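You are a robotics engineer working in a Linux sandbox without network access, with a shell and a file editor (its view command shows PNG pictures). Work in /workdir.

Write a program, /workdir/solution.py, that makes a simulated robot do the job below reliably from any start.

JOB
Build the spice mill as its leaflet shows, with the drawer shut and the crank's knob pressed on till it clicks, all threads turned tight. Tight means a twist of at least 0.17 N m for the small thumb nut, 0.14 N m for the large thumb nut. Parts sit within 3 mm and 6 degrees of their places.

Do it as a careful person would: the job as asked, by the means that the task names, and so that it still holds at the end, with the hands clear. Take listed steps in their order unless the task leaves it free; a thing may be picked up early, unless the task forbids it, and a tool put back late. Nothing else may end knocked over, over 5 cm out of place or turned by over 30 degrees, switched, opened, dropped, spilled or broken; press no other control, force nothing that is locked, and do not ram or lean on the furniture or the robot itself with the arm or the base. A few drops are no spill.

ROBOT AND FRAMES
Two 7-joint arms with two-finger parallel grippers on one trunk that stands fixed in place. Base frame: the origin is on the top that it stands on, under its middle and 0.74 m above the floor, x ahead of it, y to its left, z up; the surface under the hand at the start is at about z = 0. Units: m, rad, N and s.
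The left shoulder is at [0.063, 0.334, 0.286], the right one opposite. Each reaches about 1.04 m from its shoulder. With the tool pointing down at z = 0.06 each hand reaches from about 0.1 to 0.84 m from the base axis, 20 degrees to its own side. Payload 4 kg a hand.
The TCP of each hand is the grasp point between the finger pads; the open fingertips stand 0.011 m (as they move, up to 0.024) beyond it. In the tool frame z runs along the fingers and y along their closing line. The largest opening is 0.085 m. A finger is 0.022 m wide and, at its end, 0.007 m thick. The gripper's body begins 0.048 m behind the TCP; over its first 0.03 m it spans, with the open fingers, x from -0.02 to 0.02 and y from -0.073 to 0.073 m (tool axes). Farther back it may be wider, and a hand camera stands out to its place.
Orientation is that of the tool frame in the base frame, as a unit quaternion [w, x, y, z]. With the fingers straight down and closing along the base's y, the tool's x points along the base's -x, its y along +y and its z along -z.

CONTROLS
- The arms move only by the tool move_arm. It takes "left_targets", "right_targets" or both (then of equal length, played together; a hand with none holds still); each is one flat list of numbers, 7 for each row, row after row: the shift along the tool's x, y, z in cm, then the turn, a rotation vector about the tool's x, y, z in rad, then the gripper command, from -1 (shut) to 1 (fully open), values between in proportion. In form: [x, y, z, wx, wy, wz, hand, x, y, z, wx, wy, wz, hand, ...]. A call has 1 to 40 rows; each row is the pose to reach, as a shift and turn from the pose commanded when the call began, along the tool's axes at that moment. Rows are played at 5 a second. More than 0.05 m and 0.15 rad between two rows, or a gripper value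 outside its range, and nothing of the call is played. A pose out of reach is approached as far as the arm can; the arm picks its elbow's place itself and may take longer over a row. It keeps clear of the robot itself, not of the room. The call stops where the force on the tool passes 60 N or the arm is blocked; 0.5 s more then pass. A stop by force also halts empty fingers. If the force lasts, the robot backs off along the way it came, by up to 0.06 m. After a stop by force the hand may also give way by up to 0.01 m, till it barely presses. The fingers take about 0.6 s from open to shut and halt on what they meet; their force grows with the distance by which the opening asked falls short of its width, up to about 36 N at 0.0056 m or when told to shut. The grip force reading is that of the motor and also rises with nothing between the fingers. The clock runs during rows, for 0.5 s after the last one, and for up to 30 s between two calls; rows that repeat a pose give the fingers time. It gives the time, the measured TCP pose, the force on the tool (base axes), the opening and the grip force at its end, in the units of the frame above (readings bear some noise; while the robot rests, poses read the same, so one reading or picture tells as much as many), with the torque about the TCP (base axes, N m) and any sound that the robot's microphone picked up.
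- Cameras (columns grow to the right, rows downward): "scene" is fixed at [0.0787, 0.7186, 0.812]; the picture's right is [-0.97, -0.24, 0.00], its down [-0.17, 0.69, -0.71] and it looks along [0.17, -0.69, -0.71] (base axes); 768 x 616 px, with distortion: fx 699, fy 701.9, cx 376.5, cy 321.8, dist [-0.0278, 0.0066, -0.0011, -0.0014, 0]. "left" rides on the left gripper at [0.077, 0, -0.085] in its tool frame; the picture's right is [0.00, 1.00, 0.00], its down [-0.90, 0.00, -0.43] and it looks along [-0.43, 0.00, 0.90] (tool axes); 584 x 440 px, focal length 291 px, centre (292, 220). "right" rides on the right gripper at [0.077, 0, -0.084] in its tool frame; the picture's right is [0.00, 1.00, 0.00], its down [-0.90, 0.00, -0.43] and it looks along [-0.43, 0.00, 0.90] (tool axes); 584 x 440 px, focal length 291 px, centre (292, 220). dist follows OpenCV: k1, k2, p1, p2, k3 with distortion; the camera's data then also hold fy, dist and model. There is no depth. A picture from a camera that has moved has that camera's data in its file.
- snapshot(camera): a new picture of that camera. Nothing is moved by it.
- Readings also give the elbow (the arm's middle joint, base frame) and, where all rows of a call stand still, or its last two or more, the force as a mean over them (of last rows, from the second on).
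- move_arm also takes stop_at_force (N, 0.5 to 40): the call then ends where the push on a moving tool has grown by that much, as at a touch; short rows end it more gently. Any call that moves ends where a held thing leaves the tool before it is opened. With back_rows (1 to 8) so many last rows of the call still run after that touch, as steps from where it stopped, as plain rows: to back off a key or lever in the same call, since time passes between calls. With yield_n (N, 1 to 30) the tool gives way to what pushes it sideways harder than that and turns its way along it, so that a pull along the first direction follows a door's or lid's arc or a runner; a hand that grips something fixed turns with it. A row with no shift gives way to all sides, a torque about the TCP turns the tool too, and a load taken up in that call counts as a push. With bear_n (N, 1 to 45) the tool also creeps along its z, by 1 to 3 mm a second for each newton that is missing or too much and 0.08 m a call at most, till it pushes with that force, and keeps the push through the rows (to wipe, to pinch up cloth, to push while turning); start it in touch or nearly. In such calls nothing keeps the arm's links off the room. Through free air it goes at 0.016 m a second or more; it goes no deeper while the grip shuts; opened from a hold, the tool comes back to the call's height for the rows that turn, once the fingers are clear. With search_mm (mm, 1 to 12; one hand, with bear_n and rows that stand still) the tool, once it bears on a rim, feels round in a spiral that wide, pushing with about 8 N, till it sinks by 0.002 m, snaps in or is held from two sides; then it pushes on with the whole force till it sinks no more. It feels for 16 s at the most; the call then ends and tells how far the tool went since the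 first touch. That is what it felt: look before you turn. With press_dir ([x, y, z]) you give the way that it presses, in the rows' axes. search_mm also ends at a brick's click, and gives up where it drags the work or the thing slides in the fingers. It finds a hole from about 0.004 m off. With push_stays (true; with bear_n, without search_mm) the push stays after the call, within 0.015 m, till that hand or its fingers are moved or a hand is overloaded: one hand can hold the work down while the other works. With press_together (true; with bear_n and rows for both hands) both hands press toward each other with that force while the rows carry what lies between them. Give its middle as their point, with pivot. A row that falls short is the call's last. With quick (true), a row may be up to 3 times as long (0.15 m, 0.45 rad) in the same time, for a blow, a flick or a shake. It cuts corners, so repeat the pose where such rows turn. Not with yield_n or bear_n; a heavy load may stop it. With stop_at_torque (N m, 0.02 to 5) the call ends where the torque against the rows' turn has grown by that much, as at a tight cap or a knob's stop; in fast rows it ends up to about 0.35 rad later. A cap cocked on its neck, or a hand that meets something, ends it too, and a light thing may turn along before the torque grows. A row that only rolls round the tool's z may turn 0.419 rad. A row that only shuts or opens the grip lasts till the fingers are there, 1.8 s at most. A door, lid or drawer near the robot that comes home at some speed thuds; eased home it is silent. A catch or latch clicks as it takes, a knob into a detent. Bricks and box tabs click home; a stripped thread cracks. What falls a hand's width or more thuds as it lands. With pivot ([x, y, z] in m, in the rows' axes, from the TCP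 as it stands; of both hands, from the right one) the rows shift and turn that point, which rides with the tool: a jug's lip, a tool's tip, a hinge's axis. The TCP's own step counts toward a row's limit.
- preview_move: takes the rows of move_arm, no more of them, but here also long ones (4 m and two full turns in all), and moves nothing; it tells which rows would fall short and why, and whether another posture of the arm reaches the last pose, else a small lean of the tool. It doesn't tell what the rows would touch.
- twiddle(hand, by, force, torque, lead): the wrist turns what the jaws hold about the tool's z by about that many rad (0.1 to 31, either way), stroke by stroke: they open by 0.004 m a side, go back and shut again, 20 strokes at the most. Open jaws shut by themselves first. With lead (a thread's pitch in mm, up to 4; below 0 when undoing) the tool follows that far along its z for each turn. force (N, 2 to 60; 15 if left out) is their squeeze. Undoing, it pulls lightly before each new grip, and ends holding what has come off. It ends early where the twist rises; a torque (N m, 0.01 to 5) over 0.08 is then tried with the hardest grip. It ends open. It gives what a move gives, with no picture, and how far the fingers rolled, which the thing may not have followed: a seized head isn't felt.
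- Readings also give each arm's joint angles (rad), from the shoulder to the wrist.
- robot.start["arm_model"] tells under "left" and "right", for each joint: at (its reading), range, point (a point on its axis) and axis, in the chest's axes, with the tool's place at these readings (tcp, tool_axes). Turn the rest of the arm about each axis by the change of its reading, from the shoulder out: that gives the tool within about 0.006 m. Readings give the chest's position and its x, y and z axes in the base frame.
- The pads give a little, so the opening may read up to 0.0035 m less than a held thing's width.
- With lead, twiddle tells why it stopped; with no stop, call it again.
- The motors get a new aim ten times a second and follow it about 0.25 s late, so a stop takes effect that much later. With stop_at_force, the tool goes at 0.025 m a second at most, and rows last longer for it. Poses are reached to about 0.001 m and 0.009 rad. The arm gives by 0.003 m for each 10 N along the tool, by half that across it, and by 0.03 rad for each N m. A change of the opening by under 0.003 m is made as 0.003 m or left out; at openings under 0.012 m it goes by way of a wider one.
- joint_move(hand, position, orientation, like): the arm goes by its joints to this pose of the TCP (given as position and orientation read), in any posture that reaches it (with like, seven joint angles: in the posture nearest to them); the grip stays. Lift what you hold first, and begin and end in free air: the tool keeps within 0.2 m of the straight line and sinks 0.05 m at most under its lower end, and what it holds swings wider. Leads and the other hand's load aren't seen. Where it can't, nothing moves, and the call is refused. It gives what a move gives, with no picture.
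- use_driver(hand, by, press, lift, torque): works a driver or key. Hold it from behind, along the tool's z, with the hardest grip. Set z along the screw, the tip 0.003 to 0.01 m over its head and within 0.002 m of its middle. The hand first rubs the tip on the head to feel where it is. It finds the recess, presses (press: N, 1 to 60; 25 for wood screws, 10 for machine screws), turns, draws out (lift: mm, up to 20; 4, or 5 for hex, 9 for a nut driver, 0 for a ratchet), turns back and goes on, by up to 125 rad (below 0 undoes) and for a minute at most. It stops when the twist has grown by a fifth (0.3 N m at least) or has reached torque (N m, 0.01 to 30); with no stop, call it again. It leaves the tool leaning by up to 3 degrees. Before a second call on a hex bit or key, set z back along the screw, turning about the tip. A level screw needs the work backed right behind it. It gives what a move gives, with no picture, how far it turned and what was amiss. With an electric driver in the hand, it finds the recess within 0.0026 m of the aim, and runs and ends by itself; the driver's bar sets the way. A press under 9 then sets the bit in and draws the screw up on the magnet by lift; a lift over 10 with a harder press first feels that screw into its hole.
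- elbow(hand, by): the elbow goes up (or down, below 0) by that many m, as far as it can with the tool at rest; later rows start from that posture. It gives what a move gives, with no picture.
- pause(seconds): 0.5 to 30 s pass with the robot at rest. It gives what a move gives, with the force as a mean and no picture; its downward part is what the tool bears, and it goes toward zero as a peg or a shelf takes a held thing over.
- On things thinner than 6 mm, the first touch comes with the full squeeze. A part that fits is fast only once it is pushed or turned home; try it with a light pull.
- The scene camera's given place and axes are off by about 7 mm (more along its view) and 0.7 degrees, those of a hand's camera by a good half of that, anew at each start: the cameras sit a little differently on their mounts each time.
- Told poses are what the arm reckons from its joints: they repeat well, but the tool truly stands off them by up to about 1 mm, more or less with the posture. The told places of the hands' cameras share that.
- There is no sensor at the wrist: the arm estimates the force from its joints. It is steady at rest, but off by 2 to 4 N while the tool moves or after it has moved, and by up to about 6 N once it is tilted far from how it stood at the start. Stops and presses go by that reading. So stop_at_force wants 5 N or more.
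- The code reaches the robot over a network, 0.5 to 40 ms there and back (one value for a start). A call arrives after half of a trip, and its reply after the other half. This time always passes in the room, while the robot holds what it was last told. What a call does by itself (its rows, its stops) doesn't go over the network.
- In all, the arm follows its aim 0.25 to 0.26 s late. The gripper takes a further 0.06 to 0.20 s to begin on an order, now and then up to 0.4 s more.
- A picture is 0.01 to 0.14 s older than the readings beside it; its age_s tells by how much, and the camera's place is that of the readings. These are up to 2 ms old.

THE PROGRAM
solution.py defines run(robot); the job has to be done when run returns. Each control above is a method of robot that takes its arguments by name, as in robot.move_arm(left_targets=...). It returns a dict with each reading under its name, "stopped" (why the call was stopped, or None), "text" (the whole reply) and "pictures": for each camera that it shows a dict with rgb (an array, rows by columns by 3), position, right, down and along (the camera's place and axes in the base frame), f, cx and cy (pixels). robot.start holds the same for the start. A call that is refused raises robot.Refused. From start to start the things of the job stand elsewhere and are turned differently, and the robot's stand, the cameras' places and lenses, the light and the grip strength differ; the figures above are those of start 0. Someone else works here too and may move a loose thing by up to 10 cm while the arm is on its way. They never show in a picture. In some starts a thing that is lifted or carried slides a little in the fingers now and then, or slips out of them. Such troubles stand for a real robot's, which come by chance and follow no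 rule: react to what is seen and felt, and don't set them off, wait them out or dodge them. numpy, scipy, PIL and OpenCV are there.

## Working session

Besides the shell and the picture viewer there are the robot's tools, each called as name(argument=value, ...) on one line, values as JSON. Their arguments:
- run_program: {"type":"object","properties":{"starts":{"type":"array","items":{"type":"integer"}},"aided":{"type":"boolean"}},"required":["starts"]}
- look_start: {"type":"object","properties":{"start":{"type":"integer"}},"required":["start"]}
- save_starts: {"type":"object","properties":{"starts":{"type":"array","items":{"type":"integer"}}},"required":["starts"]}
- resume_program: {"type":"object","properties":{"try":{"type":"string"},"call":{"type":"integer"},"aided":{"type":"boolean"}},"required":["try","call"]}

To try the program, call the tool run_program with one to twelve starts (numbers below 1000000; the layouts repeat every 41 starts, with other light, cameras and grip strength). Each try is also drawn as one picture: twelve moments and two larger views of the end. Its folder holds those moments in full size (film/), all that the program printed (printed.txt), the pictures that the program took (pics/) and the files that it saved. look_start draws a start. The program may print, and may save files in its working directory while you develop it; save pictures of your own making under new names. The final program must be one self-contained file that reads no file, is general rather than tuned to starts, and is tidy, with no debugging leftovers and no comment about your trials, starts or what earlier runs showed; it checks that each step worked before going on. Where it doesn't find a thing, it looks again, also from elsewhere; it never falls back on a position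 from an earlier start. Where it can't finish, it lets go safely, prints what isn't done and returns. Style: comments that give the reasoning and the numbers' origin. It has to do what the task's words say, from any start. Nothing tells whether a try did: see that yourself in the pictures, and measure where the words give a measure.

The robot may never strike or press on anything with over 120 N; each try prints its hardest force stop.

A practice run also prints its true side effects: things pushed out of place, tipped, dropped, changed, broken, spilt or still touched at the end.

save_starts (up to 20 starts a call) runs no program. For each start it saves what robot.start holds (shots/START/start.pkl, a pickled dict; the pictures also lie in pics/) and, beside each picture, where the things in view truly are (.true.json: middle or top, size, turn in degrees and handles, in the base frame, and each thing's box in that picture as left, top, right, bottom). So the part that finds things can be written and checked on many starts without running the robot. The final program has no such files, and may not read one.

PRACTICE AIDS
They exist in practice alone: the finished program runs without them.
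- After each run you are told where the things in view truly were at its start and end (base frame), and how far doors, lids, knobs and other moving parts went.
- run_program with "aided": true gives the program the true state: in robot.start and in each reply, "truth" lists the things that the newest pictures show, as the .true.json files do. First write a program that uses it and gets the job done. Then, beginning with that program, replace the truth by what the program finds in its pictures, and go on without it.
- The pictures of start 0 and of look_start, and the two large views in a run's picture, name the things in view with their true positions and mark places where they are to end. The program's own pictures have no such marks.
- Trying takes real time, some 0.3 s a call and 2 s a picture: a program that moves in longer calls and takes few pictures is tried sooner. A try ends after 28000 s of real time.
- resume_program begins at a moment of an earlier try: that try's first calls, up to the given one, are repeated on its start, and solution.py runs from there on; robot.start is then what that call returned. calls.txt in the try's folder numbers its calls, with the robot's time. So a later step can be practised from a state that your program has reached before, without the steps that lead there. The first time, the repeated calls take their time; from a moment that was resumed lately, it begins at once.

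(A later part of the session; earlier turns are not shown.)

```bash
cd /workdir && cat src/50_plan.py
```

```text
# ---------------------------------------------------------------- reach
# The right arm does all the work. Its link lengths are those of robot.start['arm_model'].

SHOULDER = vec(0.06, -0.33, 0.286)
UPPER_ARM, FOREARM, HAND = 0.421, 0.314, 0.31


def posture(tool, shoulder=SHOULDER):
    """The joint angles that reach a pose with the elbow up; None if one is near its end.

    The wrist also has to stay off the shoulder's axis, and may be nearly straight only while it
    isn't twisted: else joints would whirl. Swung past 1.47 rad, the arm would near the mast.
    """
    reach = tool.p - HAND * tool.R[:, 2] - shoulder
    out, span = np.hypot(*reach[:2]), norm(reach)
    swing = np.arctan2(reach[1], reach[0])
    if not (0.252 < span < 0.72 and out > 0.14 and (swing < 1.47 or out < 0.24)):
        return None
    bend = np.arccos((span ** 2 - UPPER_ARM ** 2 - FOREARM ** 2) / (2 * UPPER_ARM * FOREARM))
    lift = np.arctan2(out, reach[2]) - np.arctan2(FOREARM * np.sin(bend),
                                                  UPPER_ARM + FOREARM * np.cos(bend))
    wrist = (rot_z(swing) @ rot_y(lift + bend)).T @ tool.R
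    twist, tip = -np.arctan2(wrist[1, 2], wrist[0, 2]), np.arccos(np.clip(wrist[2, 2], -1, 1))
    roll = np.arctan2(wrist[2, 1], wrist[2, 0])
    if abs(twist) < np.clip(6 * tip, 0.3, 2.2) and 0.03 < tip < 1.95 and abs(roll) < 2.92:
        return vec(swing, lift, 0, bend, twist, tip, roll)
    return None


def reachable(poses):
    return all(posture(tool) is not None for tool in poses)


def glide(a, b, step=0.04, long_way=False):
    """Poses from a to b, a row apart; a level closing line stays level."""
    angles = angles_of(a)
    turn = wrap(angles_of(b) - angles)
    turn[0] -= long_way * np.copysign(2 * PI, turn[0])
    n = int(max(norm(b.p - a.p) / step, norm(turn) / 0.13) - 0.01) + 1
    return [tool_pose(a.p + s * (b.p - a.p), *(angles + s * turn)) for s in np.arange(1, n + 1) / n]


def upright(tool):
    return tool_pose(tool.p, tool.yaw)


def hub(scene, tool, hang=0.0):
    """The nearest pose over the table's open middle, where the hand may turn and cross.

    It is clear of the arms' columns, the leaflet and the counter, and so high that a load which
    hangs `hang` under the TCP passes 4 cm over the finished mill.
    """
    x = np.clip(tool.p[0], 0.28, 0.45)
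    side = np.sqrt(0.56 ** 2 - (x - SHOULDER[0]) ** 2)
    y = np.clip(tool.p[1], max(scene.counter + 0.12, SHOULDER[1] - side), SHOULDER[1] + side)
    # A leaning hand has its wrist farther out, and may have to come nearer to the shoulder.
    hubs = [Pose((x, SHOULDER[1] + share * (y - SHOULDER[1]), max(0.29, 0.25 + hang)), tool.R)
            for share in (1, 0.85, 0.7, 0.5)]
    return next((pose for pose in hubs if reachable([pose])), hubs[0])


def ways_up(scene, tool, hang=0.0):
    """Ways to the hub, best first: straight up as far as the arm's reach allows, then over.

    Each begins at the top of its rise. A step aside there leads round a column.
    """
    top = hub(scene, tool, hang)
    for aside, height in itertools.product((0, -0.05, 0.05), (0.2, 0.14, 0.09, 0.05, 0.02)):
        risen = tool.at_height(min(tool.p[2] + height, top.p[2]))
        via = risen.shifted((0, aside, 0))
        path = [risen] + bool(aside) * glide(risen, via) + glide(via, top)
        if reachable(glide(tool, risen) + path):
            yield path


# ---------------------------------------------------------------- room to move

NEAR = 12 * MM      # what is farther off than this doesn't count


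class Obstacle:
    """A convex body with all that lies under it: a hand clear of that can also come from above."""

    def __init__(self, points, owner=None):
        shadow = np.vstack([points, points * (1, 1, 0) - UP])
        self.planes, self.owner = Solid(shadow).planes, owner
        self.low, self.high = shadow.min(0) - NEAR, shadow.max(0) + NEAR

    def clearance(self, points):
        points = points[points[:, 2] < self.high[2]]
        points = points[((points > self.low) & (points < self.high)).all(1)]
        return (points @ self.planes[:, :3].T + self.planes[:, 3]).max(1).min(initial=NEAR)


def furniture(scene):
    """The robot's own columns and camera mast, the wall, the counter and what stands on it."""
    wall, counter = scene.wall / MM, scene.counter / MM
    return [circle(50, 700, 60, -330), circle(60, 900, 60, 330), circle(55, 110), circle(30, 900),
            box((wall, 2000), (-2000, 2000), [900]), box((-500, 2000), (-2000, counter), [172]),
            box((-500, 2000), (-2000, counter - 60), [420])]


class Grasp:
    """A pose at which the jaws close on a part, and how the part then sits in the hand."""

    def __init__(self, hold, at, floor, yaw, lean, aside, part_pose):
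        # A leaning pad dips one corner. That corner goes to `floor`, and the point `aside` from
        # the tip's middle toward it goes over `at`, so that a low part is still well covered.
        tool = tool_pose((0, 0, 0), yaw, lean)
        anchor = tool(vec(-np.sign(lean) * aside, 0, fingertip(hold.width)))
        height = floor + (PAD_HALF - aside) * abs(np.sin(lean))
        self.hold, self.tool = hold, tool.shifted(vec(at[0], at[1], height) - anchor)
        self.held = self.tool.inverse() * part_pose


LEANS = (0, 0.25, -0.25, 0.45, -0.45, 0.65, -0.65, 0.8, -0.8)


def grasps(kind, pose):
    """All ways to take a part that rests at `pose`."""
    bottom, axis = pose(kind.points)[:, 2].min(), pose.R[:, 2]
    if axis[2] > 0.9:
        return [Grasp(hold, pose(hold.at), bottom + hold.floor, yaw, lean,
                      min(6, 14 * abs(lean)) * MM, pose)
                for hold in kind.holds for lean in LEANS
                for yaw in (headings(24) if hold.sides is None else pose.yaw + hold.sides)]
    lying, found = axis[2] > -0.9, []
    yaws = np.arctan2(axis[1], axis[0]) + headings(2) if lying else headings(24)
    for reading in [pose] + kind.reversible * [pose * Pose(kind.height * UP, rot_y(PI))]:
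        at = reading(kind.waist.at)
        floor = max(bottom + kind.waist.floor, at[2] - PAD_HALF)
        found += [Grasp(kind.waist, at, floor, yaw, lean, min(11 if lying else 6, 14 * abs(lean)) * MM,
                        reading) for yaw in yaws for lean in LEANS + (0.92, -0.92)]
    # In a tight spot, a lying part is taken at any angle; the jaws turn it straight as they close.
    at = pose(kind.middle)
    for yaw in yaws[0] + headings(12) if lying else ():
        width = np.ptp(pose(kind.points) @ heading(yaw + PI / 2)) / MM
        hold = Hold(width, 0, spare=4, rough=True)
        found += [Grasp(hold, at, max(bottom + 1.5 * MM, at[2] - under), yaw, lean, min(6, 14 * abs(lean)) * MM, pose)
                  for lean in LEANS for under in (PAD_HALF, 4 * MM) if width < 70]
    return found


class Move:
    """A plan to take a part by `grasp` to the pose `goal`, on a seat or on the table."""

    def __init__(self, part, grasp, goal, seat, cost, blockers):
        self.part, self.grasp, self.goal, self.seat = part, grasp, goal, seat
        self.cost, self.blockers = cost, blockers
        self.way_in = self.way_over = None

    @property
    def tool(self):
        return self.goal * self.grasp.held.inverse()


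class Planner:
    """Weighs the ways to move one part among all the other things."""

    BLOCKED = 10    # the cost of a loose part that would have to be put aside first

    def __init__(self, scene, part=None):
        self.scene, self.part, self.known, self.ways = scene, part, {}, {}
        self.obstacles = [Obstacle(body, thing) for thing in scene.things(part) for body in thing.bodies]
        self.obstacles += [Obstacle(body) for body in furniture(scene)]
        self.obstacles += [Obstacle(stray, 'stray') for stray in scene.strays]
        self.lows, self.highs = np.array([(o.low, o.high) for o in self.obstacles]).transpose(1, 0, 2)
        self.mill = [scene.mill] + [p for p in scene.parts if p.state == Part.MOUNTED]
        self.loose = scene.loose(part)

    def near(self, points):
        """(owner, clearance) of each obstacle near these points."""
        close = ((self.lows < points.max(0)) & (self.highs > points.min(0))).all(1)
        return [(o.owner, o.clearance(points)) for o in itertools.compress(self.obstacles, close)]

    def judge(self, spares):
        """(cost, loose parts in the way) from (owner, room to spare) pairs."""
        blockers = {owner for owner, spare in spares if spare < 0 and owner in self.loose}
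        if any(spare < 0 and owner not in blockers and owner != 'stray' for owner, spare in spares):
            return np.inf, set()
        tightness = max((np.clip(1 - spare / (8 * MM), 0, 2) for _, spare in spares), default=0)
        return tightness + self.BLOCKED * len(blockers), blockers

    def hand_cost(self, tool, gap):
        """What it costs to have the hand here: (cost, loose parts in the way)."""
        key = (gap, *(tool.p / MM).round(), *tool.R.round(2).flat)
            self.known[key] = np.inf, set()
            joints, hand = posture(tool), gripper(gap)
            body = tool(hand.body)
            if joints is not None and body[:, 2].min() > 8 * MM:
                # The fingers have to work close to the mill, whose place is known best.
                spares = [(owner, room - 2 * MM * (owner not in self.mill))
                          for owner, room in self.near(tool(hand.fingers))]
                spares += [(owner, room - 3 * MM) for owner, room in self.near(body)]
                cost, blockers = self.judge(spares)
                strain = 2 * max(abs(joints[6]) - 2.6, 0) + 2 * max(0.5 - joints[5], 0)
                self.known[key] = cost + strain + 0.5 * tilt_of(tool), blockers

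    def load_cost(self, pose):
        """What it costs to have the part here, leaving out the mill on which it is to go."""
        return self.judge([(owner, room - 2 * MM) for owner, room in self.near(pose(self.part.kind.filling))
                           if owner not in self.mill])

    def clear(self, tools, points):
        """Whether points that ride with the tool pass everything by 6 mm along a path."""
        return all(room > 6 * MM or owner == 'stray'
                   for tool in tools for owner, room in self.near(tool(points)))

    def way_up(self, tool, points, hang=0.0):
        """The best of the `ways_up` on which these points are clear, or None."""
        return next((path for path in ways_up(self.scene, tool, hang) if self.clear(path[1:], points)), None)

    def way_in(self, tool, gap):
        """The poses from an upright hand at the hub down to over `tool`, or None."""
        path = self.way_up(tool, gripper(gap).points)
        turn = path and glide(path[-1], upright(path[-1]))
        return (path + turn)[::-1] if path and reachable(turn) else None

    def route(self, move):
        """Fill in the move's paths; says whether there are any."""
        grasp, load = move.grasp, move.grasp.held(self.part.kind.filling)
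        points = np.vstack([gripper(grasp.hold.width).points, load])
        hang = max(-(load @ tool.R[2]).min() for tool in (grasp.tool, move.tool))
        if grasp not in self.ways:
            self.ways[grasp] = self.way_in(grasp.tool, grasp.hold.opening)
        move.way_in = self.ways[grasp]
        out = move.way_in and self.way_up(grasp.tool, points, hang)
        back = out and self.way_up(move.tool, points, hang)
        for long_way in (False, True) if back else ():
            across = glide(out[-1], back[-1], long_way=long_way)
            if reachable(across) and self.clear(across, points):
                move.way_over = out + across + back[-2::-1]
                return True
        return False

    def moves(self, goals, seat=None, pose=None):
        """The moves to one of the (pose, cost) pairs in `goals` that can be made, best first."""
        part, found = self.part, []
        stages = seat.stages if seat else lambda goal: [goal]
        loads = [self.load_cost(stages(goal)[0]) for goal, _ in goals]
        for grasp in grasps(part.kind, pose or part.pose):
            hold, tool_at = grasp.hold, grasp.held.inverse()
            first = self.hand_cost(grasp.tool, hold.opening)
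            if first[0] == np.inf:
                continue
            # A grasp that went wrong is the last to be tried again.
            shunned = 3 * sum(grasp.tool.angle_to(tool) < 0.5 for tool in part.failed)
            for (goal, extra), load in zip(goals, loads):
                tool = goal * tool_at
                if abs(tool.R[2, 1]) > 0.02 or abs(lean_of(tool)) > 1:
                    continue
                if not seat:        # a part that was stood up may have to drop the last bit
                    drop = max(0.0, 1.4 * MM - tool(gripper(hold.width).fingers)[:, 2].min())
                    goal, extra = goal.raised(drop), extra + (drop / (8 * MM) if drop < 15 * MM else np.inf)
                elif not seat.allows(grasp, tool):
                    continue
                costs = [first, load] + [self.hand_cost(at * tool_at, hold.opening) for at in stages(goal)]
                cost = sum(c for c, _ in costs) + extra + hold.cost + shunned + 0.1 * abs(wrap(tool.yaw - grasp.tool.yaw))
                if cost < np.inf:
                    found.append(Move(part, grasp, goal, seat, cost, set().union(*(b for _, b in costs))))
        return filter(self.route, sorted(found, key=lambda move: move.cost)[:300])

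    def to_seat(self, seat, pose=None):
        return next(self.moves([(goal, 0) for goal in seat.goals(self.scene)], seat, pose), None)

    def free_places(self, shun):
        """The roomiest places on the table within easy reach, away from the points `shun`."""
        scene = self.scene
        places = level_shifts(0.36, 0.02) + scene.mill.pose.p
        out = norm((places - SHOULDER)[:, :2])
        places = places[(np.abs(places[:, 0] - 0.36) < 0.16) & (out > 0.3) & (out < 0.6)
                        & (places[:, 1] > scene.counter + 0.1)]
        room = np.min([(places @ o.planes[:, :3].T + o.planes[:, 3]).max(1) for o in self.obstacles], axis=0)
        room = np.minimum(room, norm((places[:, None] - np.array(shun))[..., :2]).min(1) - 0.06)
        found = []
        while len(found) < 3:
            found.append(places[room.argmax()])
            room[norm(places - found[-1]) < 0.08] = -1
        return found

    def to_table(self, seat, shun):
        """The best move to a free place; best of all one from where the part can go on its seat."""
        kind = self.part.kind
        goals = [(Pose(place, rot_z(yaw)) * kind.resting(tilt), 0.2 * rank + abs(tilt - kind.tilts[0]))
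                 for rank, place in enumerate(self.free_places(shun))
                 for tilt in kind.tilts for yaw in headings(12) + self.part.pose.yaw]
        tried = []
        for move in self.moves(goals):
            goal = move.goal
            axis = 0 if kind.turns else 2       # only this axis tells two poses apart
            if not any(norm(goal.p - m.goal.p) < 0.02 and goal.R[:, axis] @ m.goal.R[:, axis] > 0.8 for m in tried):
                tried.append(move)
                onward = self.to_seat(seat, goal) if seat else move
                if onward and onward.blockers <= move.blockers or len(tried) == 12:
                    return move
        return tried[0] if tried else None
```

```bash
cd /workdir && cat src/40_scene.py
```

```text
# ---------------------------------------------------------------- the scene

class Trouble(Exception):
    """Something that keeps the job from going on."""


class Part(Thing):
    """A part of the mill. It is LOOSE on some top, LOST from sight, HELD or MOUNTED."""

    LOOSE, LOST, HELD, MOUNTED = range(4)

    def __init__(self, kind, pose, state=LOOSE):
        super().__init__(kind, pose)
        self.kind, self.state = kind, state
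        self.fell = False       # it may then lie on its side, or on the mill
        self.failed = []        # the tool's poses at grasps that went wrong
        self.not_at = []        # places where a closer look didn't bear it out
        self.missed = False     # it was looked for everywhere, in vain


SEEN = 0.4      # a `match` from here on means that the thing is there; wrong ones stay near 0.3
LAID_OUT = 0.43     # how far to the mill's left its parts lie; beyond is a kit with the same nuts


class Scene:
    """What is known about the table: the mill, the room round it and the parts."""

    def __init__(self):
        self.camera = Camera()
        self.mill = self.leaflet = self.counter = None
        self.parts = [Part(kind, None, Part.LOST) for kind in KINDS for _ in range(kind.count)]
        self.strays = []        # corners of things on the table that aren't the mill's

    def things(self, *but):
        present = [p for p in self.parts if p.state in (Part.LOOSE, Part.MOUNTED)]
        return [t for t in [self.mill, self.leaflet] + present if t and t not in but]

    def loose(self, *but):
        return [p for p in self.parts if p.state == Part.LOOSE and p not in but]

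    def masks(self, views, *but):
        """In each picture, where no known thing is."""
        bodies = [body for thing in self.things(*but) for body in thing.bodies]
        return [view.without(bodies, 1) for view in views]

    def zone(self, left):
        """The table (x range, y range), up to `left` beyond the mill on that side."""
        return (0, self.wall), (self.counter + 0.015, self.mill.pose.p[1] + left)

    @property
    def wall(self):
        """The leaflet's top nearly touches the wall."""
        return self.leaflet.bodies[0][:, 0].max()

    def find_mill(self, view):
        """Look for the mill in one picture, before the camera is calibrated."""
        ahead = view.project(level_shifts(0.2, 0.01) + (0.3, -0.15, 0))
        ahead = ahead[look_up(view.open, ahead) > 0]
        if len(ahead) < 200:
            return False
        self.camera.table = np.median(look_up(tint(view.smooth), ahead), axis=0)
        places = spots('walnut', DECK, 0.05, ((0.15, 0.6), (-0.8, 0.4)), [view], [view.open], most=3)
        starts = [[Pose(place, rot_z(yaw)) for yaw in spread(0.24, 0.04)] for place in places]
        fits = best_fits(MILL, starts, level_shifts(0.045, 0.003), [view], [view.open], [])
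        if fits and fits[0][0] > SEEN:
            self.mill = Thing(MILL, fits[0][1])
        return self.mill is not None

    def calibrate(self, views):
        """Find how the camera truly sits, and the mill's exact place, from pictures all round.

        The mount is off by some 5 mm and half a degree. The pads, being near, give away its
        shift; with that known, the mill seen from opposite sides gives its tilt.
        """
        shifts = np.array(list(itertools.product(spread(8, 1), spread(8, 1), spread(16, 1)))) * MM
        scores = sum(scan(PAD_SIDES, view.tool, shifts @ view.told.R.T, [view],
                          [np.ones_like(view.open)]) for view in views[-4:])
        self.camera.fix[:3] -= shifts[scores.argmax()]
        for view in views:
            view.refresh()
        starts = [[self.mill.pose.turned(yaw * UP) for yaw in spread(0.03, 0.01)]]
        fits = best_fits(MILL, starts, level_shifts(0.02, 0.001), views,
                         [view.open for view in views], [])
        if not fits:
            return False

        def eye(view, x):
            return view.told * Pose().nudged(self.camera.fix + x[:6])

        def mill(x):
            return fits[0][1].nudged([x[6], x[7], 0, 0, 0, x[8]])

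        def pad_sight(view):
            return view, PAD_SIDES, [], np.r_[0:6, 9:12], lambda x: (
                eye(view, x), view.tool * Pose(x[9:12]))

        def mill_sight(view, k):    # with a small shift of its own, for the arm's reckoning
            return view, MILL, [], np.r_[0:9, k:k + 3], lambda x: (
                eye(view, x).shifted(x[k:k + 3]), mill(x))

        sights = [pad_sight(view) for view in views[-4:]]
        sights += [mill_sight(view, 12 + 3 * i) for i, view in enumerate(views)]
        doubt = np.r_[[2 * MM] * 3, [0.007] * 3, 3 * MM, 3 * MM, 0.02, [0.1 * MM] * 3,
                      [0.3 * MM] * 3 * len(views)]
        x = adjust(sights, doubt, (6, 5, 4, 4, 3, 3, 2, 2, 1.5, 1.5))
        self.mill.pose, self.camera.fix, self.camera.slack = mill(x), self.camera.fix + x[:6], 2
        for view in views:
            view.refresh()
        return match(MILL, self.mill.pose, views, [])[0] > SEEN

    def find_room(self, views):
        """Find the leaflet behind the mill and the counter to its right."""
        mill, masks = self.mill.pose, self.masks(views)
        starts = [[mill * Pose((0.18, y, 0), rot_z(yaw)) for yaw in spread(0.24, 0.015)]
                  for y in spread(0.14, 0.14)]
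        leaflets = best_fits(LEAFLET, starts, level_shifts(0.072, 0.004), views, masks, [self.mill])
        starts = [[mill * Pose((0, -0.42, 0), rot_z(yaw)) for yaw in spread(0.24, 0.015)]]
        across = spread(0.2, 0.002)[:, None] * mill.R[:, 1]
        counters = best_fits(COUNTER_EDGE, starts, across, views, masks, [self.mill])
        if not (leaflets and counters and min(leaflets[0][0], counters[0][0]) > 0.25):
            return False
        self.leaflet = Thing(LEAFLET, leaflets[0][1])
        self.counter = counters[0][1](COUNTER_EDGE.points)[:, 1].max()
        return True

    def search(self, part, views, zone, floor=0.0):
        """The best place for a part in these pictures, on a top at `floor`: (quality, pose)."""
        kind, fits = part.kind, []
        others = self.things(part)
        masks = self.masks(views, part, *([self.mill] if floor else []))
        for tilt in kind.tilts if part.fell else kind.tilts[:1]:
            rest = kind.resting(tilt).raised(floor)
            main = rest(kind.solids[0].points)
            size = min(np.ptp(main[:, 0]), np.ptp(main[:, 1])) / 2
            # Yaws are tried so closely that the outline's ends move by 6 mm from one to the next.
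            turns = kind.turns if abs(np.sin(tilt)) < 0.5 else 1
            steps = int(np.ceil(2 * PI * norm(rest(kind.points)[:, :2]).max() / 0.006))
            yaws = headings(steps // turns) / turns if turns else [0]
            offset = main.mean(0) * (1, 1, 0)
            places = spots(kind.solids[0].finish, np.percentile(main[:, 2], 70), size, zone, views,
                           masks, most=30 if len(yaws) > 10 else 120)
            starts = [[Pose(place - rot_z(yaw) @ offset, rot_z(yaw)) * rest for yaw in yaws]
                      for place in places]
            fits += best_fits(kind, starts, level_shifts(SPOT, 0.0025), views, masks, others, most=8)
        return max((found for found in fits if self.could_be(part, found[1])),
                   key=lambda found: found[0], default=(0, None))

    def could_be(self, part, pose):
        """Whether this place is free of other things, those of the other kit included."""
        there = Thing(part.kind, pose)
        kit = [stray for stray in self.strays if stray[:, 1].max() > self.zone(LAID_OUT)[1][1]]
        return not (any(overlap(there, other) for other in self.things(part, self.leaflet))
                    or any(norm(there.middle - place) < 8 * MM for place in part.not_at)
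                    or any(norm((there.middle - stray)[:, :2]).min() < 5 * MM for stray in kit))

    def refit(self, part, views):
        """The part's exact pose, if it is within a few millimetres of its last: (quality, pose)."""
        fits = best_fits(part.kind, [[part.pose]], level_shifts(8 * MM, MM), views, self.masks(views, part),
                         self.things(part), reaches=(4, 3, 2, 1.5))
        return fits[0] if fits else (0, None)

    def along_seat(self, part, seat, views, shape=None):
        """The best place for a part on the way to its seat, on the rod or stud: (quality, pose)."""
        kind, way, home = shape or part.kind, seat.way(self), seat.pose(self)
        shifts = -way * np.arange(-2 * MM, seat.catches.max() + 2 * MM, MM)[:, None]
        others = self.things(part)
        masks = [view.open for view in views]
        poses = [home.turned(yaw * UP) for yaw in spread(min(2 * seat.play, 0.1), 0.025)]
        scores = np.array([scan(kind, pose, shifts, views, masks) for pose in poses])
        free = freedoms([3 * MM * way] + [0.5 * MM * axis for axis in np.eye(3)], [0.04 * UP])
        fits = []
        for j in {scores.max(0).argmax(), 2}:      # the likeliest place, and the seat itself
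            pose = fit(kind, poses[scores[:, j].argmax()].shifted(shifts[j]), views, others, free, (3, 2, 1.5))
            quality, shown = match(kind, pose, views, others)
            fits.append((quality * min(1, shown / 0.3), pose))
        return max(fits, key=lambda found: found[0])

    def locate(self, part, seat, views, zone):
        """Look for a part in these pictures; says whether it was found."""
        found = [self.search(part, views, zone)]
        if part.fell:
            mounted = [p for p in self.parts if p.state == Part.MOUNTED]
            floors = [DECK] + [p.pose(p.kind.solids[i].points)[:, 2].max()
                               for p in mounted for kind, i in ((HOPPER, 1), (LID, 0)) if p.kind is kind]
            x, y, _ = self.mill.pose.p
            found += [self.search(part, views, ((x - 0.045, x + 0.045), (y - 0.095, y + 0.095)), floor)
                      for floor in floors]
            found += [self.along_seat(part, seat, views)] if seat and seat.kind is part.kind else []
        quality, pose = max(found, key=lambda found: found[0])
        if quality > SEEN:
            part.pose, part.state = pose, Part.LOOSE
        return quality > SEEN

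    def review(self, view, *but):
        """Strike off loose parts whose place is in plain sight and empty: they have been moved."""
        for part in self.loose(*but):
            if view.faces(part.middle, 0) and norm(part.middle - view.eye.p) < 0.5:
                outline = view.outline(part.kind, part.pose, self.things(part))
                if outline.share > 0.9 and look_up(view.colours['table'], outline.pixels).mean() > 0.8:
                    part.state = Part.LOST

    def find_strays(self, views):
        """Mark where no picture shows bare table although no known thing is there."""
        step, margin = 4 * MM, 10
        cells = np.stack(np.meshgrid(*(np.arange(*ends, step) for ends in self.zone(0.6)), [0]), -1)[:, :, 0]
        shown, bare = np.zeros((2, *cells.shape[:2]), bool)
        for view, mask in zip(views, self.masks(views)):
            pixels = view.project(cells)
            here = look_up(cv2.erode(mask, disc(margin)), pixels) > 0
            shown, bare = shown | here, bare | (look_up(view.colours['table'], pixels) > 0.5)
        covered = cv2.morphologyEx((shown & ~bare).astype('u1'), cv2.MORPH_OPEN, disc(2))
        count, labels = cv2.connectedComponents(covered)
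        self.strays = [cells[labels == i] + 35 * MM * UP for i in range(1, count)]


def overlap(a, b):
    """Whether two things would take up the same room, by more than 1.5 mm."""
    for one, other in ((a, b), (b, a)):
        probes = np.vstack([body.mean(0) + share * (body - body.mean(0))
                            for body in one.bodies for share in (0, 0.5, 0.9)])
        probes = other.pose.inverse()(probes)
        for solid in other.shape.solids:
            if (probes @ solid.planes[:, :3].T + solid.planes[:, 3]).max(1).min() < -1.5 * MM:
                return True
    return False
```

```bash
cd /workdir && cat src/30_vision.py
```

```text
# ---------------------------------------------------------------- pictures

class Camera:
    """How the hand camera truly sits: its told place, corrected by `fix` (shift, turn)."""

    TOLD = Pose(vec(78.0, 1.8, -84.6) * MM, rot_y(-0.4445) @ rot_z(PI / 2))

    def __init__(self):
        self.fix = np.zeros(6)
        self.slack = 15     # px by which the fingers may show off their place; less once calibrated
        self.table = None   # the bare table's tint in this light; colours are judged against it


def tint(rgb):
    """Log ratios red to green and green to blue, which shade hardly changes, and log brightness."""
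    level = np.log(rgb + 6)
    return np.dstack([level[..., 0] - level[..., 1], level[..., 1] - level[..., 2], level.mean(2)])


# Hue (degrees), its tolerance and the least saturation of each finish, in the plane of the two
# ratios with the table at zero. Measured on the parts; steel and black have no hue.
HUES = {'red': (12, 12, 0.6), 'walnut': (36, 16, 0.15), 'copper': (42, 13, 0.3),
        'wood': (57, 10, 0.25), 'brass': (78, 17, 0.45), 'green': (140, 40, 0.08)}


def disc(radius):
    return cv2.getStructuringElement(cv2.MORPH_ELLIPSE, (2 * radius + 1,) * 2)


def look_up(image, pixels):
    """Interpolated values of an image at an array of (column, row); zero outside it."""
    shape = pixels.shape[:-1] + image.shape[2:]
    if not pixels.size:
        return np.zeros(shape, image.dtype)
    grid = np.ascontiguousarray(pixels, 'f4').reshape(-1, pixels.shape[-2], 2)
    return cv2.remap(image, grid, None, cv2.INTER_LINEAR).reshape(shape)


class Outline:
    """Sample points on a shape's visible edges: in its frame, in the picture, and their normals."""

    def __init__(self, points, pixels, normals, finishes, share=1.0):
        self.points, self.pixels, self.normals = points, pixels, normals
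        self.finishes, self.share = finishes, share

    def only(self, keep):
        return Outline(self.points[keep], self.pixels[keep], self.normals[keep],
                       self.finishes[keep], keep.mean() if keep.size else 0.0)


class View:
    """One picture of the hand camera."""

    def __init__(self, picture, camera, gap):
        self.camera, self.gap = camera, gap
        self.f, self.centre = picture['f'], vec(picture['cx'], picture['cy']) - 0.5
        u, _, v = np.linalg.svd(np.array([picture[k] for k in ('right', 'down', 'along')]).T)
        self.told = Pose(picture['position'], u @ v)
        self.tool = self.told * Camera.TOLD.inverse()
        self.smooth = cv2.GaussianBlur(picture['rgb'].astype('f4'), (0, 0), 0.7)
        self.refresh()

    def refresh(self):
        """Take over the camera's present correction, and mask what the fingers cover."""
        self.eye = self.told * Pose().nudged(self.camera.fix)
        self.open = np.ones(self.smooth.shape[:2], np.uint8)
        self.open[:2] = self.open[-2:] = self.open[:, :2] = self.open[:, -2:] = 0
        fingers = [self.tool(piece) for piece in gripper(self.gap).pieces]
        self.open = self.without(fingers, self.camera.slack)

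    def without(self, bodies, slack):
        """The open part of the picture, less these convex bodies and `slack` px round them."""
        covered = np.zeros_like(self.open)
        for points in bodies:
            seen = (points - self.eye.p) @ self.eye.R
            if seen[:, 2].max() > 0.01:
                hull = cv2.convexHull(self.pixels(seen).round().astype('i4'))
                cv2.fillConvexPoly(covered, hull, 1)
        return self.open * (1 - cv2.dilate(covered, disc(slack)))

    def pixels(self, seen):
        return seen[..., :2] / np.maximum(seen[..., 2:], 0.01) * self.f + self.centre

    def project(self, points):
        return self.pixels((points - self.eye.p) @ self.eye.R)

    def faces(self, point, radius):
        """Whether any of a ball can be in the picture."""
        seen = (point - self.eye.p) @ self.eye.R
        return (np.abs(seen[:2]) < seen[2] * self.centre / self.f + 1.4 * radius).all()

    def edges(self, shape, pose, eye=None, most=500):
        """The edges that `shape` would show at `pose` if nothing else were in the way."""
        seen = (eye or self.eye).inverse() * pose
        loops = [solid.points[cv2.convexHull(self.pixels(seen(solid.points)).astype('f4'),
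                                             returnPoints=False)[:, 0]]
                 for solid in shape.solids] + shape.rims
        finishes = [solid.finish for solid in shape.solids] + [''] * len(shape.rims)
        finishes = np.repeat(finishes, [len(loop) for loop in loops])
        starts, ends = np.vstack(loops), np.vstack([np.roll(loop, -1, 0) for loop in loops])
        along = self.pixels(seen(ends)) - self.pixels(seen(starts))
        lengths = norm(along) + 1e-9
        total = np.cumsum(lengths)
        marks = np.arange(0, total[-1], max(2.0, total[-1] / most))
        i = np.searchsorted(total, marks)
        points = ends[i] + (starts[i] - ends[i]) * ((total[i] - marks) / lengths[i])[:, None]
        own = np.ones(len(i), bool)
        for solid in shape.solids:
            own &= ~solid.hides(seen.inverse().p, points, -0.25 * MM)
        outward = along[i][:, ::-1] * (1, -1) / lengths[i, None]
        return Outline(points, self.pixels(seen(points)), outward, finishes[i]).only(own)

    def outline(self, shape, pose, screens=(), eye=None, outer=False):
        """Those edges, less what the fingers or the things in `screens` hide.

        With `outer`, only the silhouette of the whole: it is the one edge that a wide search
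        can't mix up with its neighbours.
        """
        eye = eye or self.eye
        edges = self.edges(shape, pose, eye)
        keep = (look_up(self.open, edges.pixels) > 0) | (shape is PAD_SIDES)
        if outer:
            beside = np.c_[(edges.pixels + 2 * edges.normals - self.centre) / self.f, keep * 0 + 1]
            into = pose.inverse() * eye
            for solid in shape.solids:
                keep &= ~solid.hides(into.p, into(beside), 0)
        for other in screens:
            if in_line(eye.p, pose(shape.middle), shape.radius, other):
                into = other.pose.inverse()
                points = (into * pose)(edges.points)
                for solid in other.shape.solids:
                    keep[keep] = ~solid.hides(into(eye.p), points[keep], 0.8 * MM)
        return edges.only(keep)

    @cached_property
    def grain(self):
        """Edge directions as a doubled-angle field: length 1 on a clear edge, 0 on a plain face."""
        level = np.log(self.smooth + 30)
        dx, dy = (cv2.Sobel(level, -1, *order) / 8 for order in ((1, 0), (0, 1)))
        power = (dx * dx + dy * dy).sum(2)
        faint = max(6 * np.median(power), 0.03 ** 2)
        field = np.dstack([(dx * dx - dy * dy).sum(2), 2 * (dx * dy).sum(2)])
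        return field / (power + faint)[..., None].astype('f4')

    @cached_property
    def soft_grain(self):
        return cv2.GaussianBlur(self.grain, (0, 0), 1.5)

    @cached_property
    def colours(self):
        """For each finish, where the picture could show it; and where it shows bare table."""
        a, b, level = np.moveaxis(tint(self.smooth) - self.camera.table, -1, 0)
        hue, saturation = np.degrees(np.arctan2(b, a)), np.hypot(a, b)
        maps = {name: (np.abs(hue - middle) < tolerance) & (saturation > least)
                for name, (middle, tolerance, least) in HUES.items()}
        maps['steel'] = saturation < 0.2
        maps['black'] = (saturation < 0.2) & (level < -0.2)
        maps['paper'] = (saturation < 0.3) & (level > 0)
        # Bare table is grey and smooth over a large area; a steel face is grey and smooth too, but
        # its edge cuts it off from the rest.
        plain = (saturation < 0.2) & (level > -1.1) & (norm(self.soft_grain) < 0.3)
        plain = cv2.morphologyEx(plain.astype('u1'), cv2.MORPH_OPEN, disc(2))
        _, labels, sizes, _ = cv2.connectedComponentsWithStats(plain, connectivity=4)
        maps['table'] = (plain > 0) & (sizes[labels, cv2.CC_STAT_AREA] > 2500)
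        return {name: where.astype('f4') for name, where in maps.items()}

    def agreement(self, outline, pixels, mask, grain):
        """How well an outline, drawn at `pixels` (any number of times), fits edges and colours.

        Gives the fit, from 0 to 1, and the share of the outline that lies in `mask`.
        """
        nx, ny = outline.normals.T
        shown = look_up(mask, pixels).astype('f4')
        field = look_up(grain, pixels)
        aligned = (shown * field[..., 0]) @ (nx * nx - ny * ny) + (shown * field[..., 1]) @ (2 * nx * ny)
        inside = pixels - (2.5 * outline.normals).astype('f4')
        coloured = sum((shown * look_up(self.colours[finish], inside)) @ (outline.finishes == finish)
                       for finish in set(outline.finishes) - {''})
        edge = aligned / (shown.sum(-1) + 1)
        colour = (coloured + 1) / (shown @ (outline.finishes != '') + 2)
        return np.maximum(edge, 0) * np.minimum(0.3 + colour, 1), shown.mean(-1)

    def edge_offsets(self, outline, reach):
        """Along each normal, how far off the best edge within `reach` px is, and how strong."""
        steps = spread(reach + 1, 0.5)
        across = outline.pixels[:, None] + outline.normals[:, None] * steps[:, None]
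        profile = look_up(self.smooth, across)
        slope, steps = norm(profile[:, 2:] - profile[:, :-2]), steps[2:-2]
        before, here, after = slope[:, :-2], slope[:, 1:-1], slope[:, 2:]
        merit = here * (here >= before) * (here >= after) * np.exp(-0.5 * (steps / reach) ** 2)
        best = np.arange(len(merit)), merit.argmax(1)
        a, b, c = before[best], here[best], after[best]
        between = np.clip(0.25 * (a - c) / np.minimum(a - 2 * b + c, -1e-6), -0.5, 0.5)
        return steps[best[1]] + between, merit[best]


def in_line(eye, middle, radius, other):
    """Whether `other` can overlap a ball, as seen from the eye."""
    a, b = middle - eye, other.middle - eye
    return norm(a / norm(a) - b / norm(b)) < 1.1 * (radius / norm(a) + other.shape.radius / norm(b))


class Thing:
    """A shape somewhere in the base frame."""

    def __init__(self, shape, pose):
        self.shape, self.pose = shape, pose

    @property
    def middle(self):
        return self.pose(self.shape.middle)

    @property
    def bodies(self):
        return [self.pose(solid.points) for solid in self.shape.solids]


def adjust(sights, doubt, reaches):
    """Move models onto the edges in pictures (Gauss-Newton, with outliers weighted down).

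    A sight is (view, shape, screens, used, place); place(x) gives the camera's pose and the
    shape's, and depends on the numbers x[used]. `doubt` is how far each number may be from zero.
    `reaches` are the search widths, in px, of the rounds.
    """
    x = np.zeros(len(doubt))
    for reach in reaches:
        stiffness, pull = np.diag(1 / doubt ** 2), -x / doubt ** 2
        for view, shape, screens, used, place in sights:
            eye, pose = place(x)
            outline = view.outline(shape, pose, screens, eye, outer=reach > 3 or shape is MILL)
            if len(outline.points) < 8:
                continue
            offsets, strength = view.edge_offsets(outline, reach)
            slopes = []
            for k in used:
                eye, pose = place(x + 1e-5 * (np.arange(len(x)) == k))
                moved = view.pixels((eye.inverse() * pose)(outline.points)) - outline.pixels
                slopes.append((moved * outline.normals).sum(1) / 1e-5)
            # A slope of 12 grey levels a pixel counts as a full edge, good to 0.7 px.
            weight = (np.minimum(strength / 12, 1) / 0.7) ** 2 / (1 + (offsets / (0.3 * reach)) ** 2)
            slopes = np.array(slopes)
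            stiffness[np.ix_(used, used)] += (slopes * weight) @ slopes.T
            pull[used] += (slopes * weight) @ offsets
        x = x + np.linalg.solve(stiffness, pull)
    return x



def freedoms(shifts=(), turns=()):
    """Ways in which a fit may move a thing; the length of each is how far it is expected to."""
    return np.array([np.r_[way, 0, 0, 0] for way in shifts] + [np.r_[0, 0, 0, way] for way in turns])


ON_TABLE = freedoms([(5 * MM, 0, 0), (0, 5 * MM, 0)], [(0, 0, 0.15)])


def fit(shape, pose, views, screens, free=ON_TABLE, reaches=(4, 3, 2, 1.5)):
    """The pose near `pose` at which the shape lies best on the edges in these pictures."""
    middle = pose(shape.middle)

    def placer(view):
        return lambda x: (view.eye, pose.nudged(x @ free, middle))

    sights = [(view, shape, screens, range(len(free)), placer(view))
              for view in views if view.faces(middle, shape.radius)]
    return pose.nudged(adjust(sights, np.ones(len(free)), reaches) @ free, middle)


def match(shape, pose, views, screens):
    """How well the pictures show the shape at `pose` (0 to 1), and how many times over they should."""
    total, shown = 0.0, 0.0
    for view in views:
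        if view.faces(pose(shape.middle), shape.radius):
            outline = view.outline(shape, pose, screens)
            if len(outline.points) >= 8:
                quality, _ = view.agreement(outline, outline.pixels, view.open, view.grain)
                total, shown = total + quality * outline.share, shown + outline.share
    return total / (shown + 0.05), shown


def scan(shape, pose, shifts, views, masks):
    """A quick, soft `match` of the shape at many small shifts from `pose`."""
    total, shown = np.zeros(len(shifts)), np.zeros(len(shifts))
    for view, mask in zip(views, masks):
        if view.faces(pose(shape.middle), shape.radius + norm(shifts).max()):
            edges = view.edges(shape, pose, most=100)
            seen = ((view.eye.inverse() * pose)(edges.points).T.astype('f4')[:, None]
                    + (shifts @ view.eye.R).T.astype('f4')[:, :, None])
            pixels = np.dstack([seen[k] / np.maximum(seen[2], 0.01) * view.f + float(view.centre[k])
                                for k in (0, 1)])
            quality, share = view.agreement(edges, pixels, mask, view.soft_grain)
            total, shown = total + quality * share, shown + share
    return total / (shown + 0.4)


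def level_shifts(reach, step):
    return np.array([(x, y, 0) for x in spread(reach, step) for y in spread(reach, step)])


SPOT = 20 * MM      # each of the `spots` stands for the places this far round it


def spots(finish, height, size, zone, views, masks, most):
    """Places in `zone` (x range, y range) that show a patch of this finish, at this height."""
    step = 4 * MM
    cells = np.stack(np.meshgrid(*(np.arange(*ends, step) for ends in zone), [height]), -1)[:, :, 0]
    total, shown = np.zeros(cells.shape[:2]), np.zeros(cells.shape[:2])
    for view, mask in zip(views, masks):
        pixels = view.project(cells)
        total += look_up(view.colours[finish] * (1 - view.colours['table']) * mask, pixels)
        shown += look_up(mask, pixels)
    # What stands out from its surroundings counts: a wide area of the same colour is no part.
    near, far = (cv2.GaussianBlur(total / (shown + 0.2), (0, 0), width / step)
                 for width in (0.6 * size, size + 12 * MM))
    evidence, found = near - far, []
    while len(found) < most and evidence.max() > 0.05:
        found.append(cells[np.unravel_index(evidence.argmax(), evidence.shape)])
        evidence[np.abs(cells - found[-1]).max(-1) < SPOT] = 0
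    return [spot * (1, 1, 0) for spot in found]


def best_fits(shape, starts, shifts, views, masks, screens, most=5, reaches=(5, 3, 2, 1.5)):
    """Scan round each group of poses, fit the best few closely: (quality, pose), best first."""
    leads = []
    for group in starts:
        scores = np.array([scan(shape, pose, shifts, views, masks) for pose in group])
        for _ in range(min(2, len(group))):     # a part may pass for itself turned end for end
            i, j = np.unravel_index(scores.argmax(), scores.shape)
            leads.append((scores[i, j], group[i].shifted(shifts[j])))
            scores[[group[i].angle_to(pose) < 1.2 for pose in group]] = -1
    fits = []
    for score, pose in sorted(leads, key=lambda lead: -lead[0]):
        if len(fits) < most and score > 0.04 and not any(
                norm(pose.p - other.p) < 5 * MM and pose.angle_to(other) < 0.3 for _, other in fits):
            pose = fit(shape, pose, views, screens, reaches=reaches)
            quality, shown = match(shape, pose, views, screens)
            fits.append((quality * min(1, shown / 0.6), pose))
    return sorted(fits, key=lambda found: -found[0])
```

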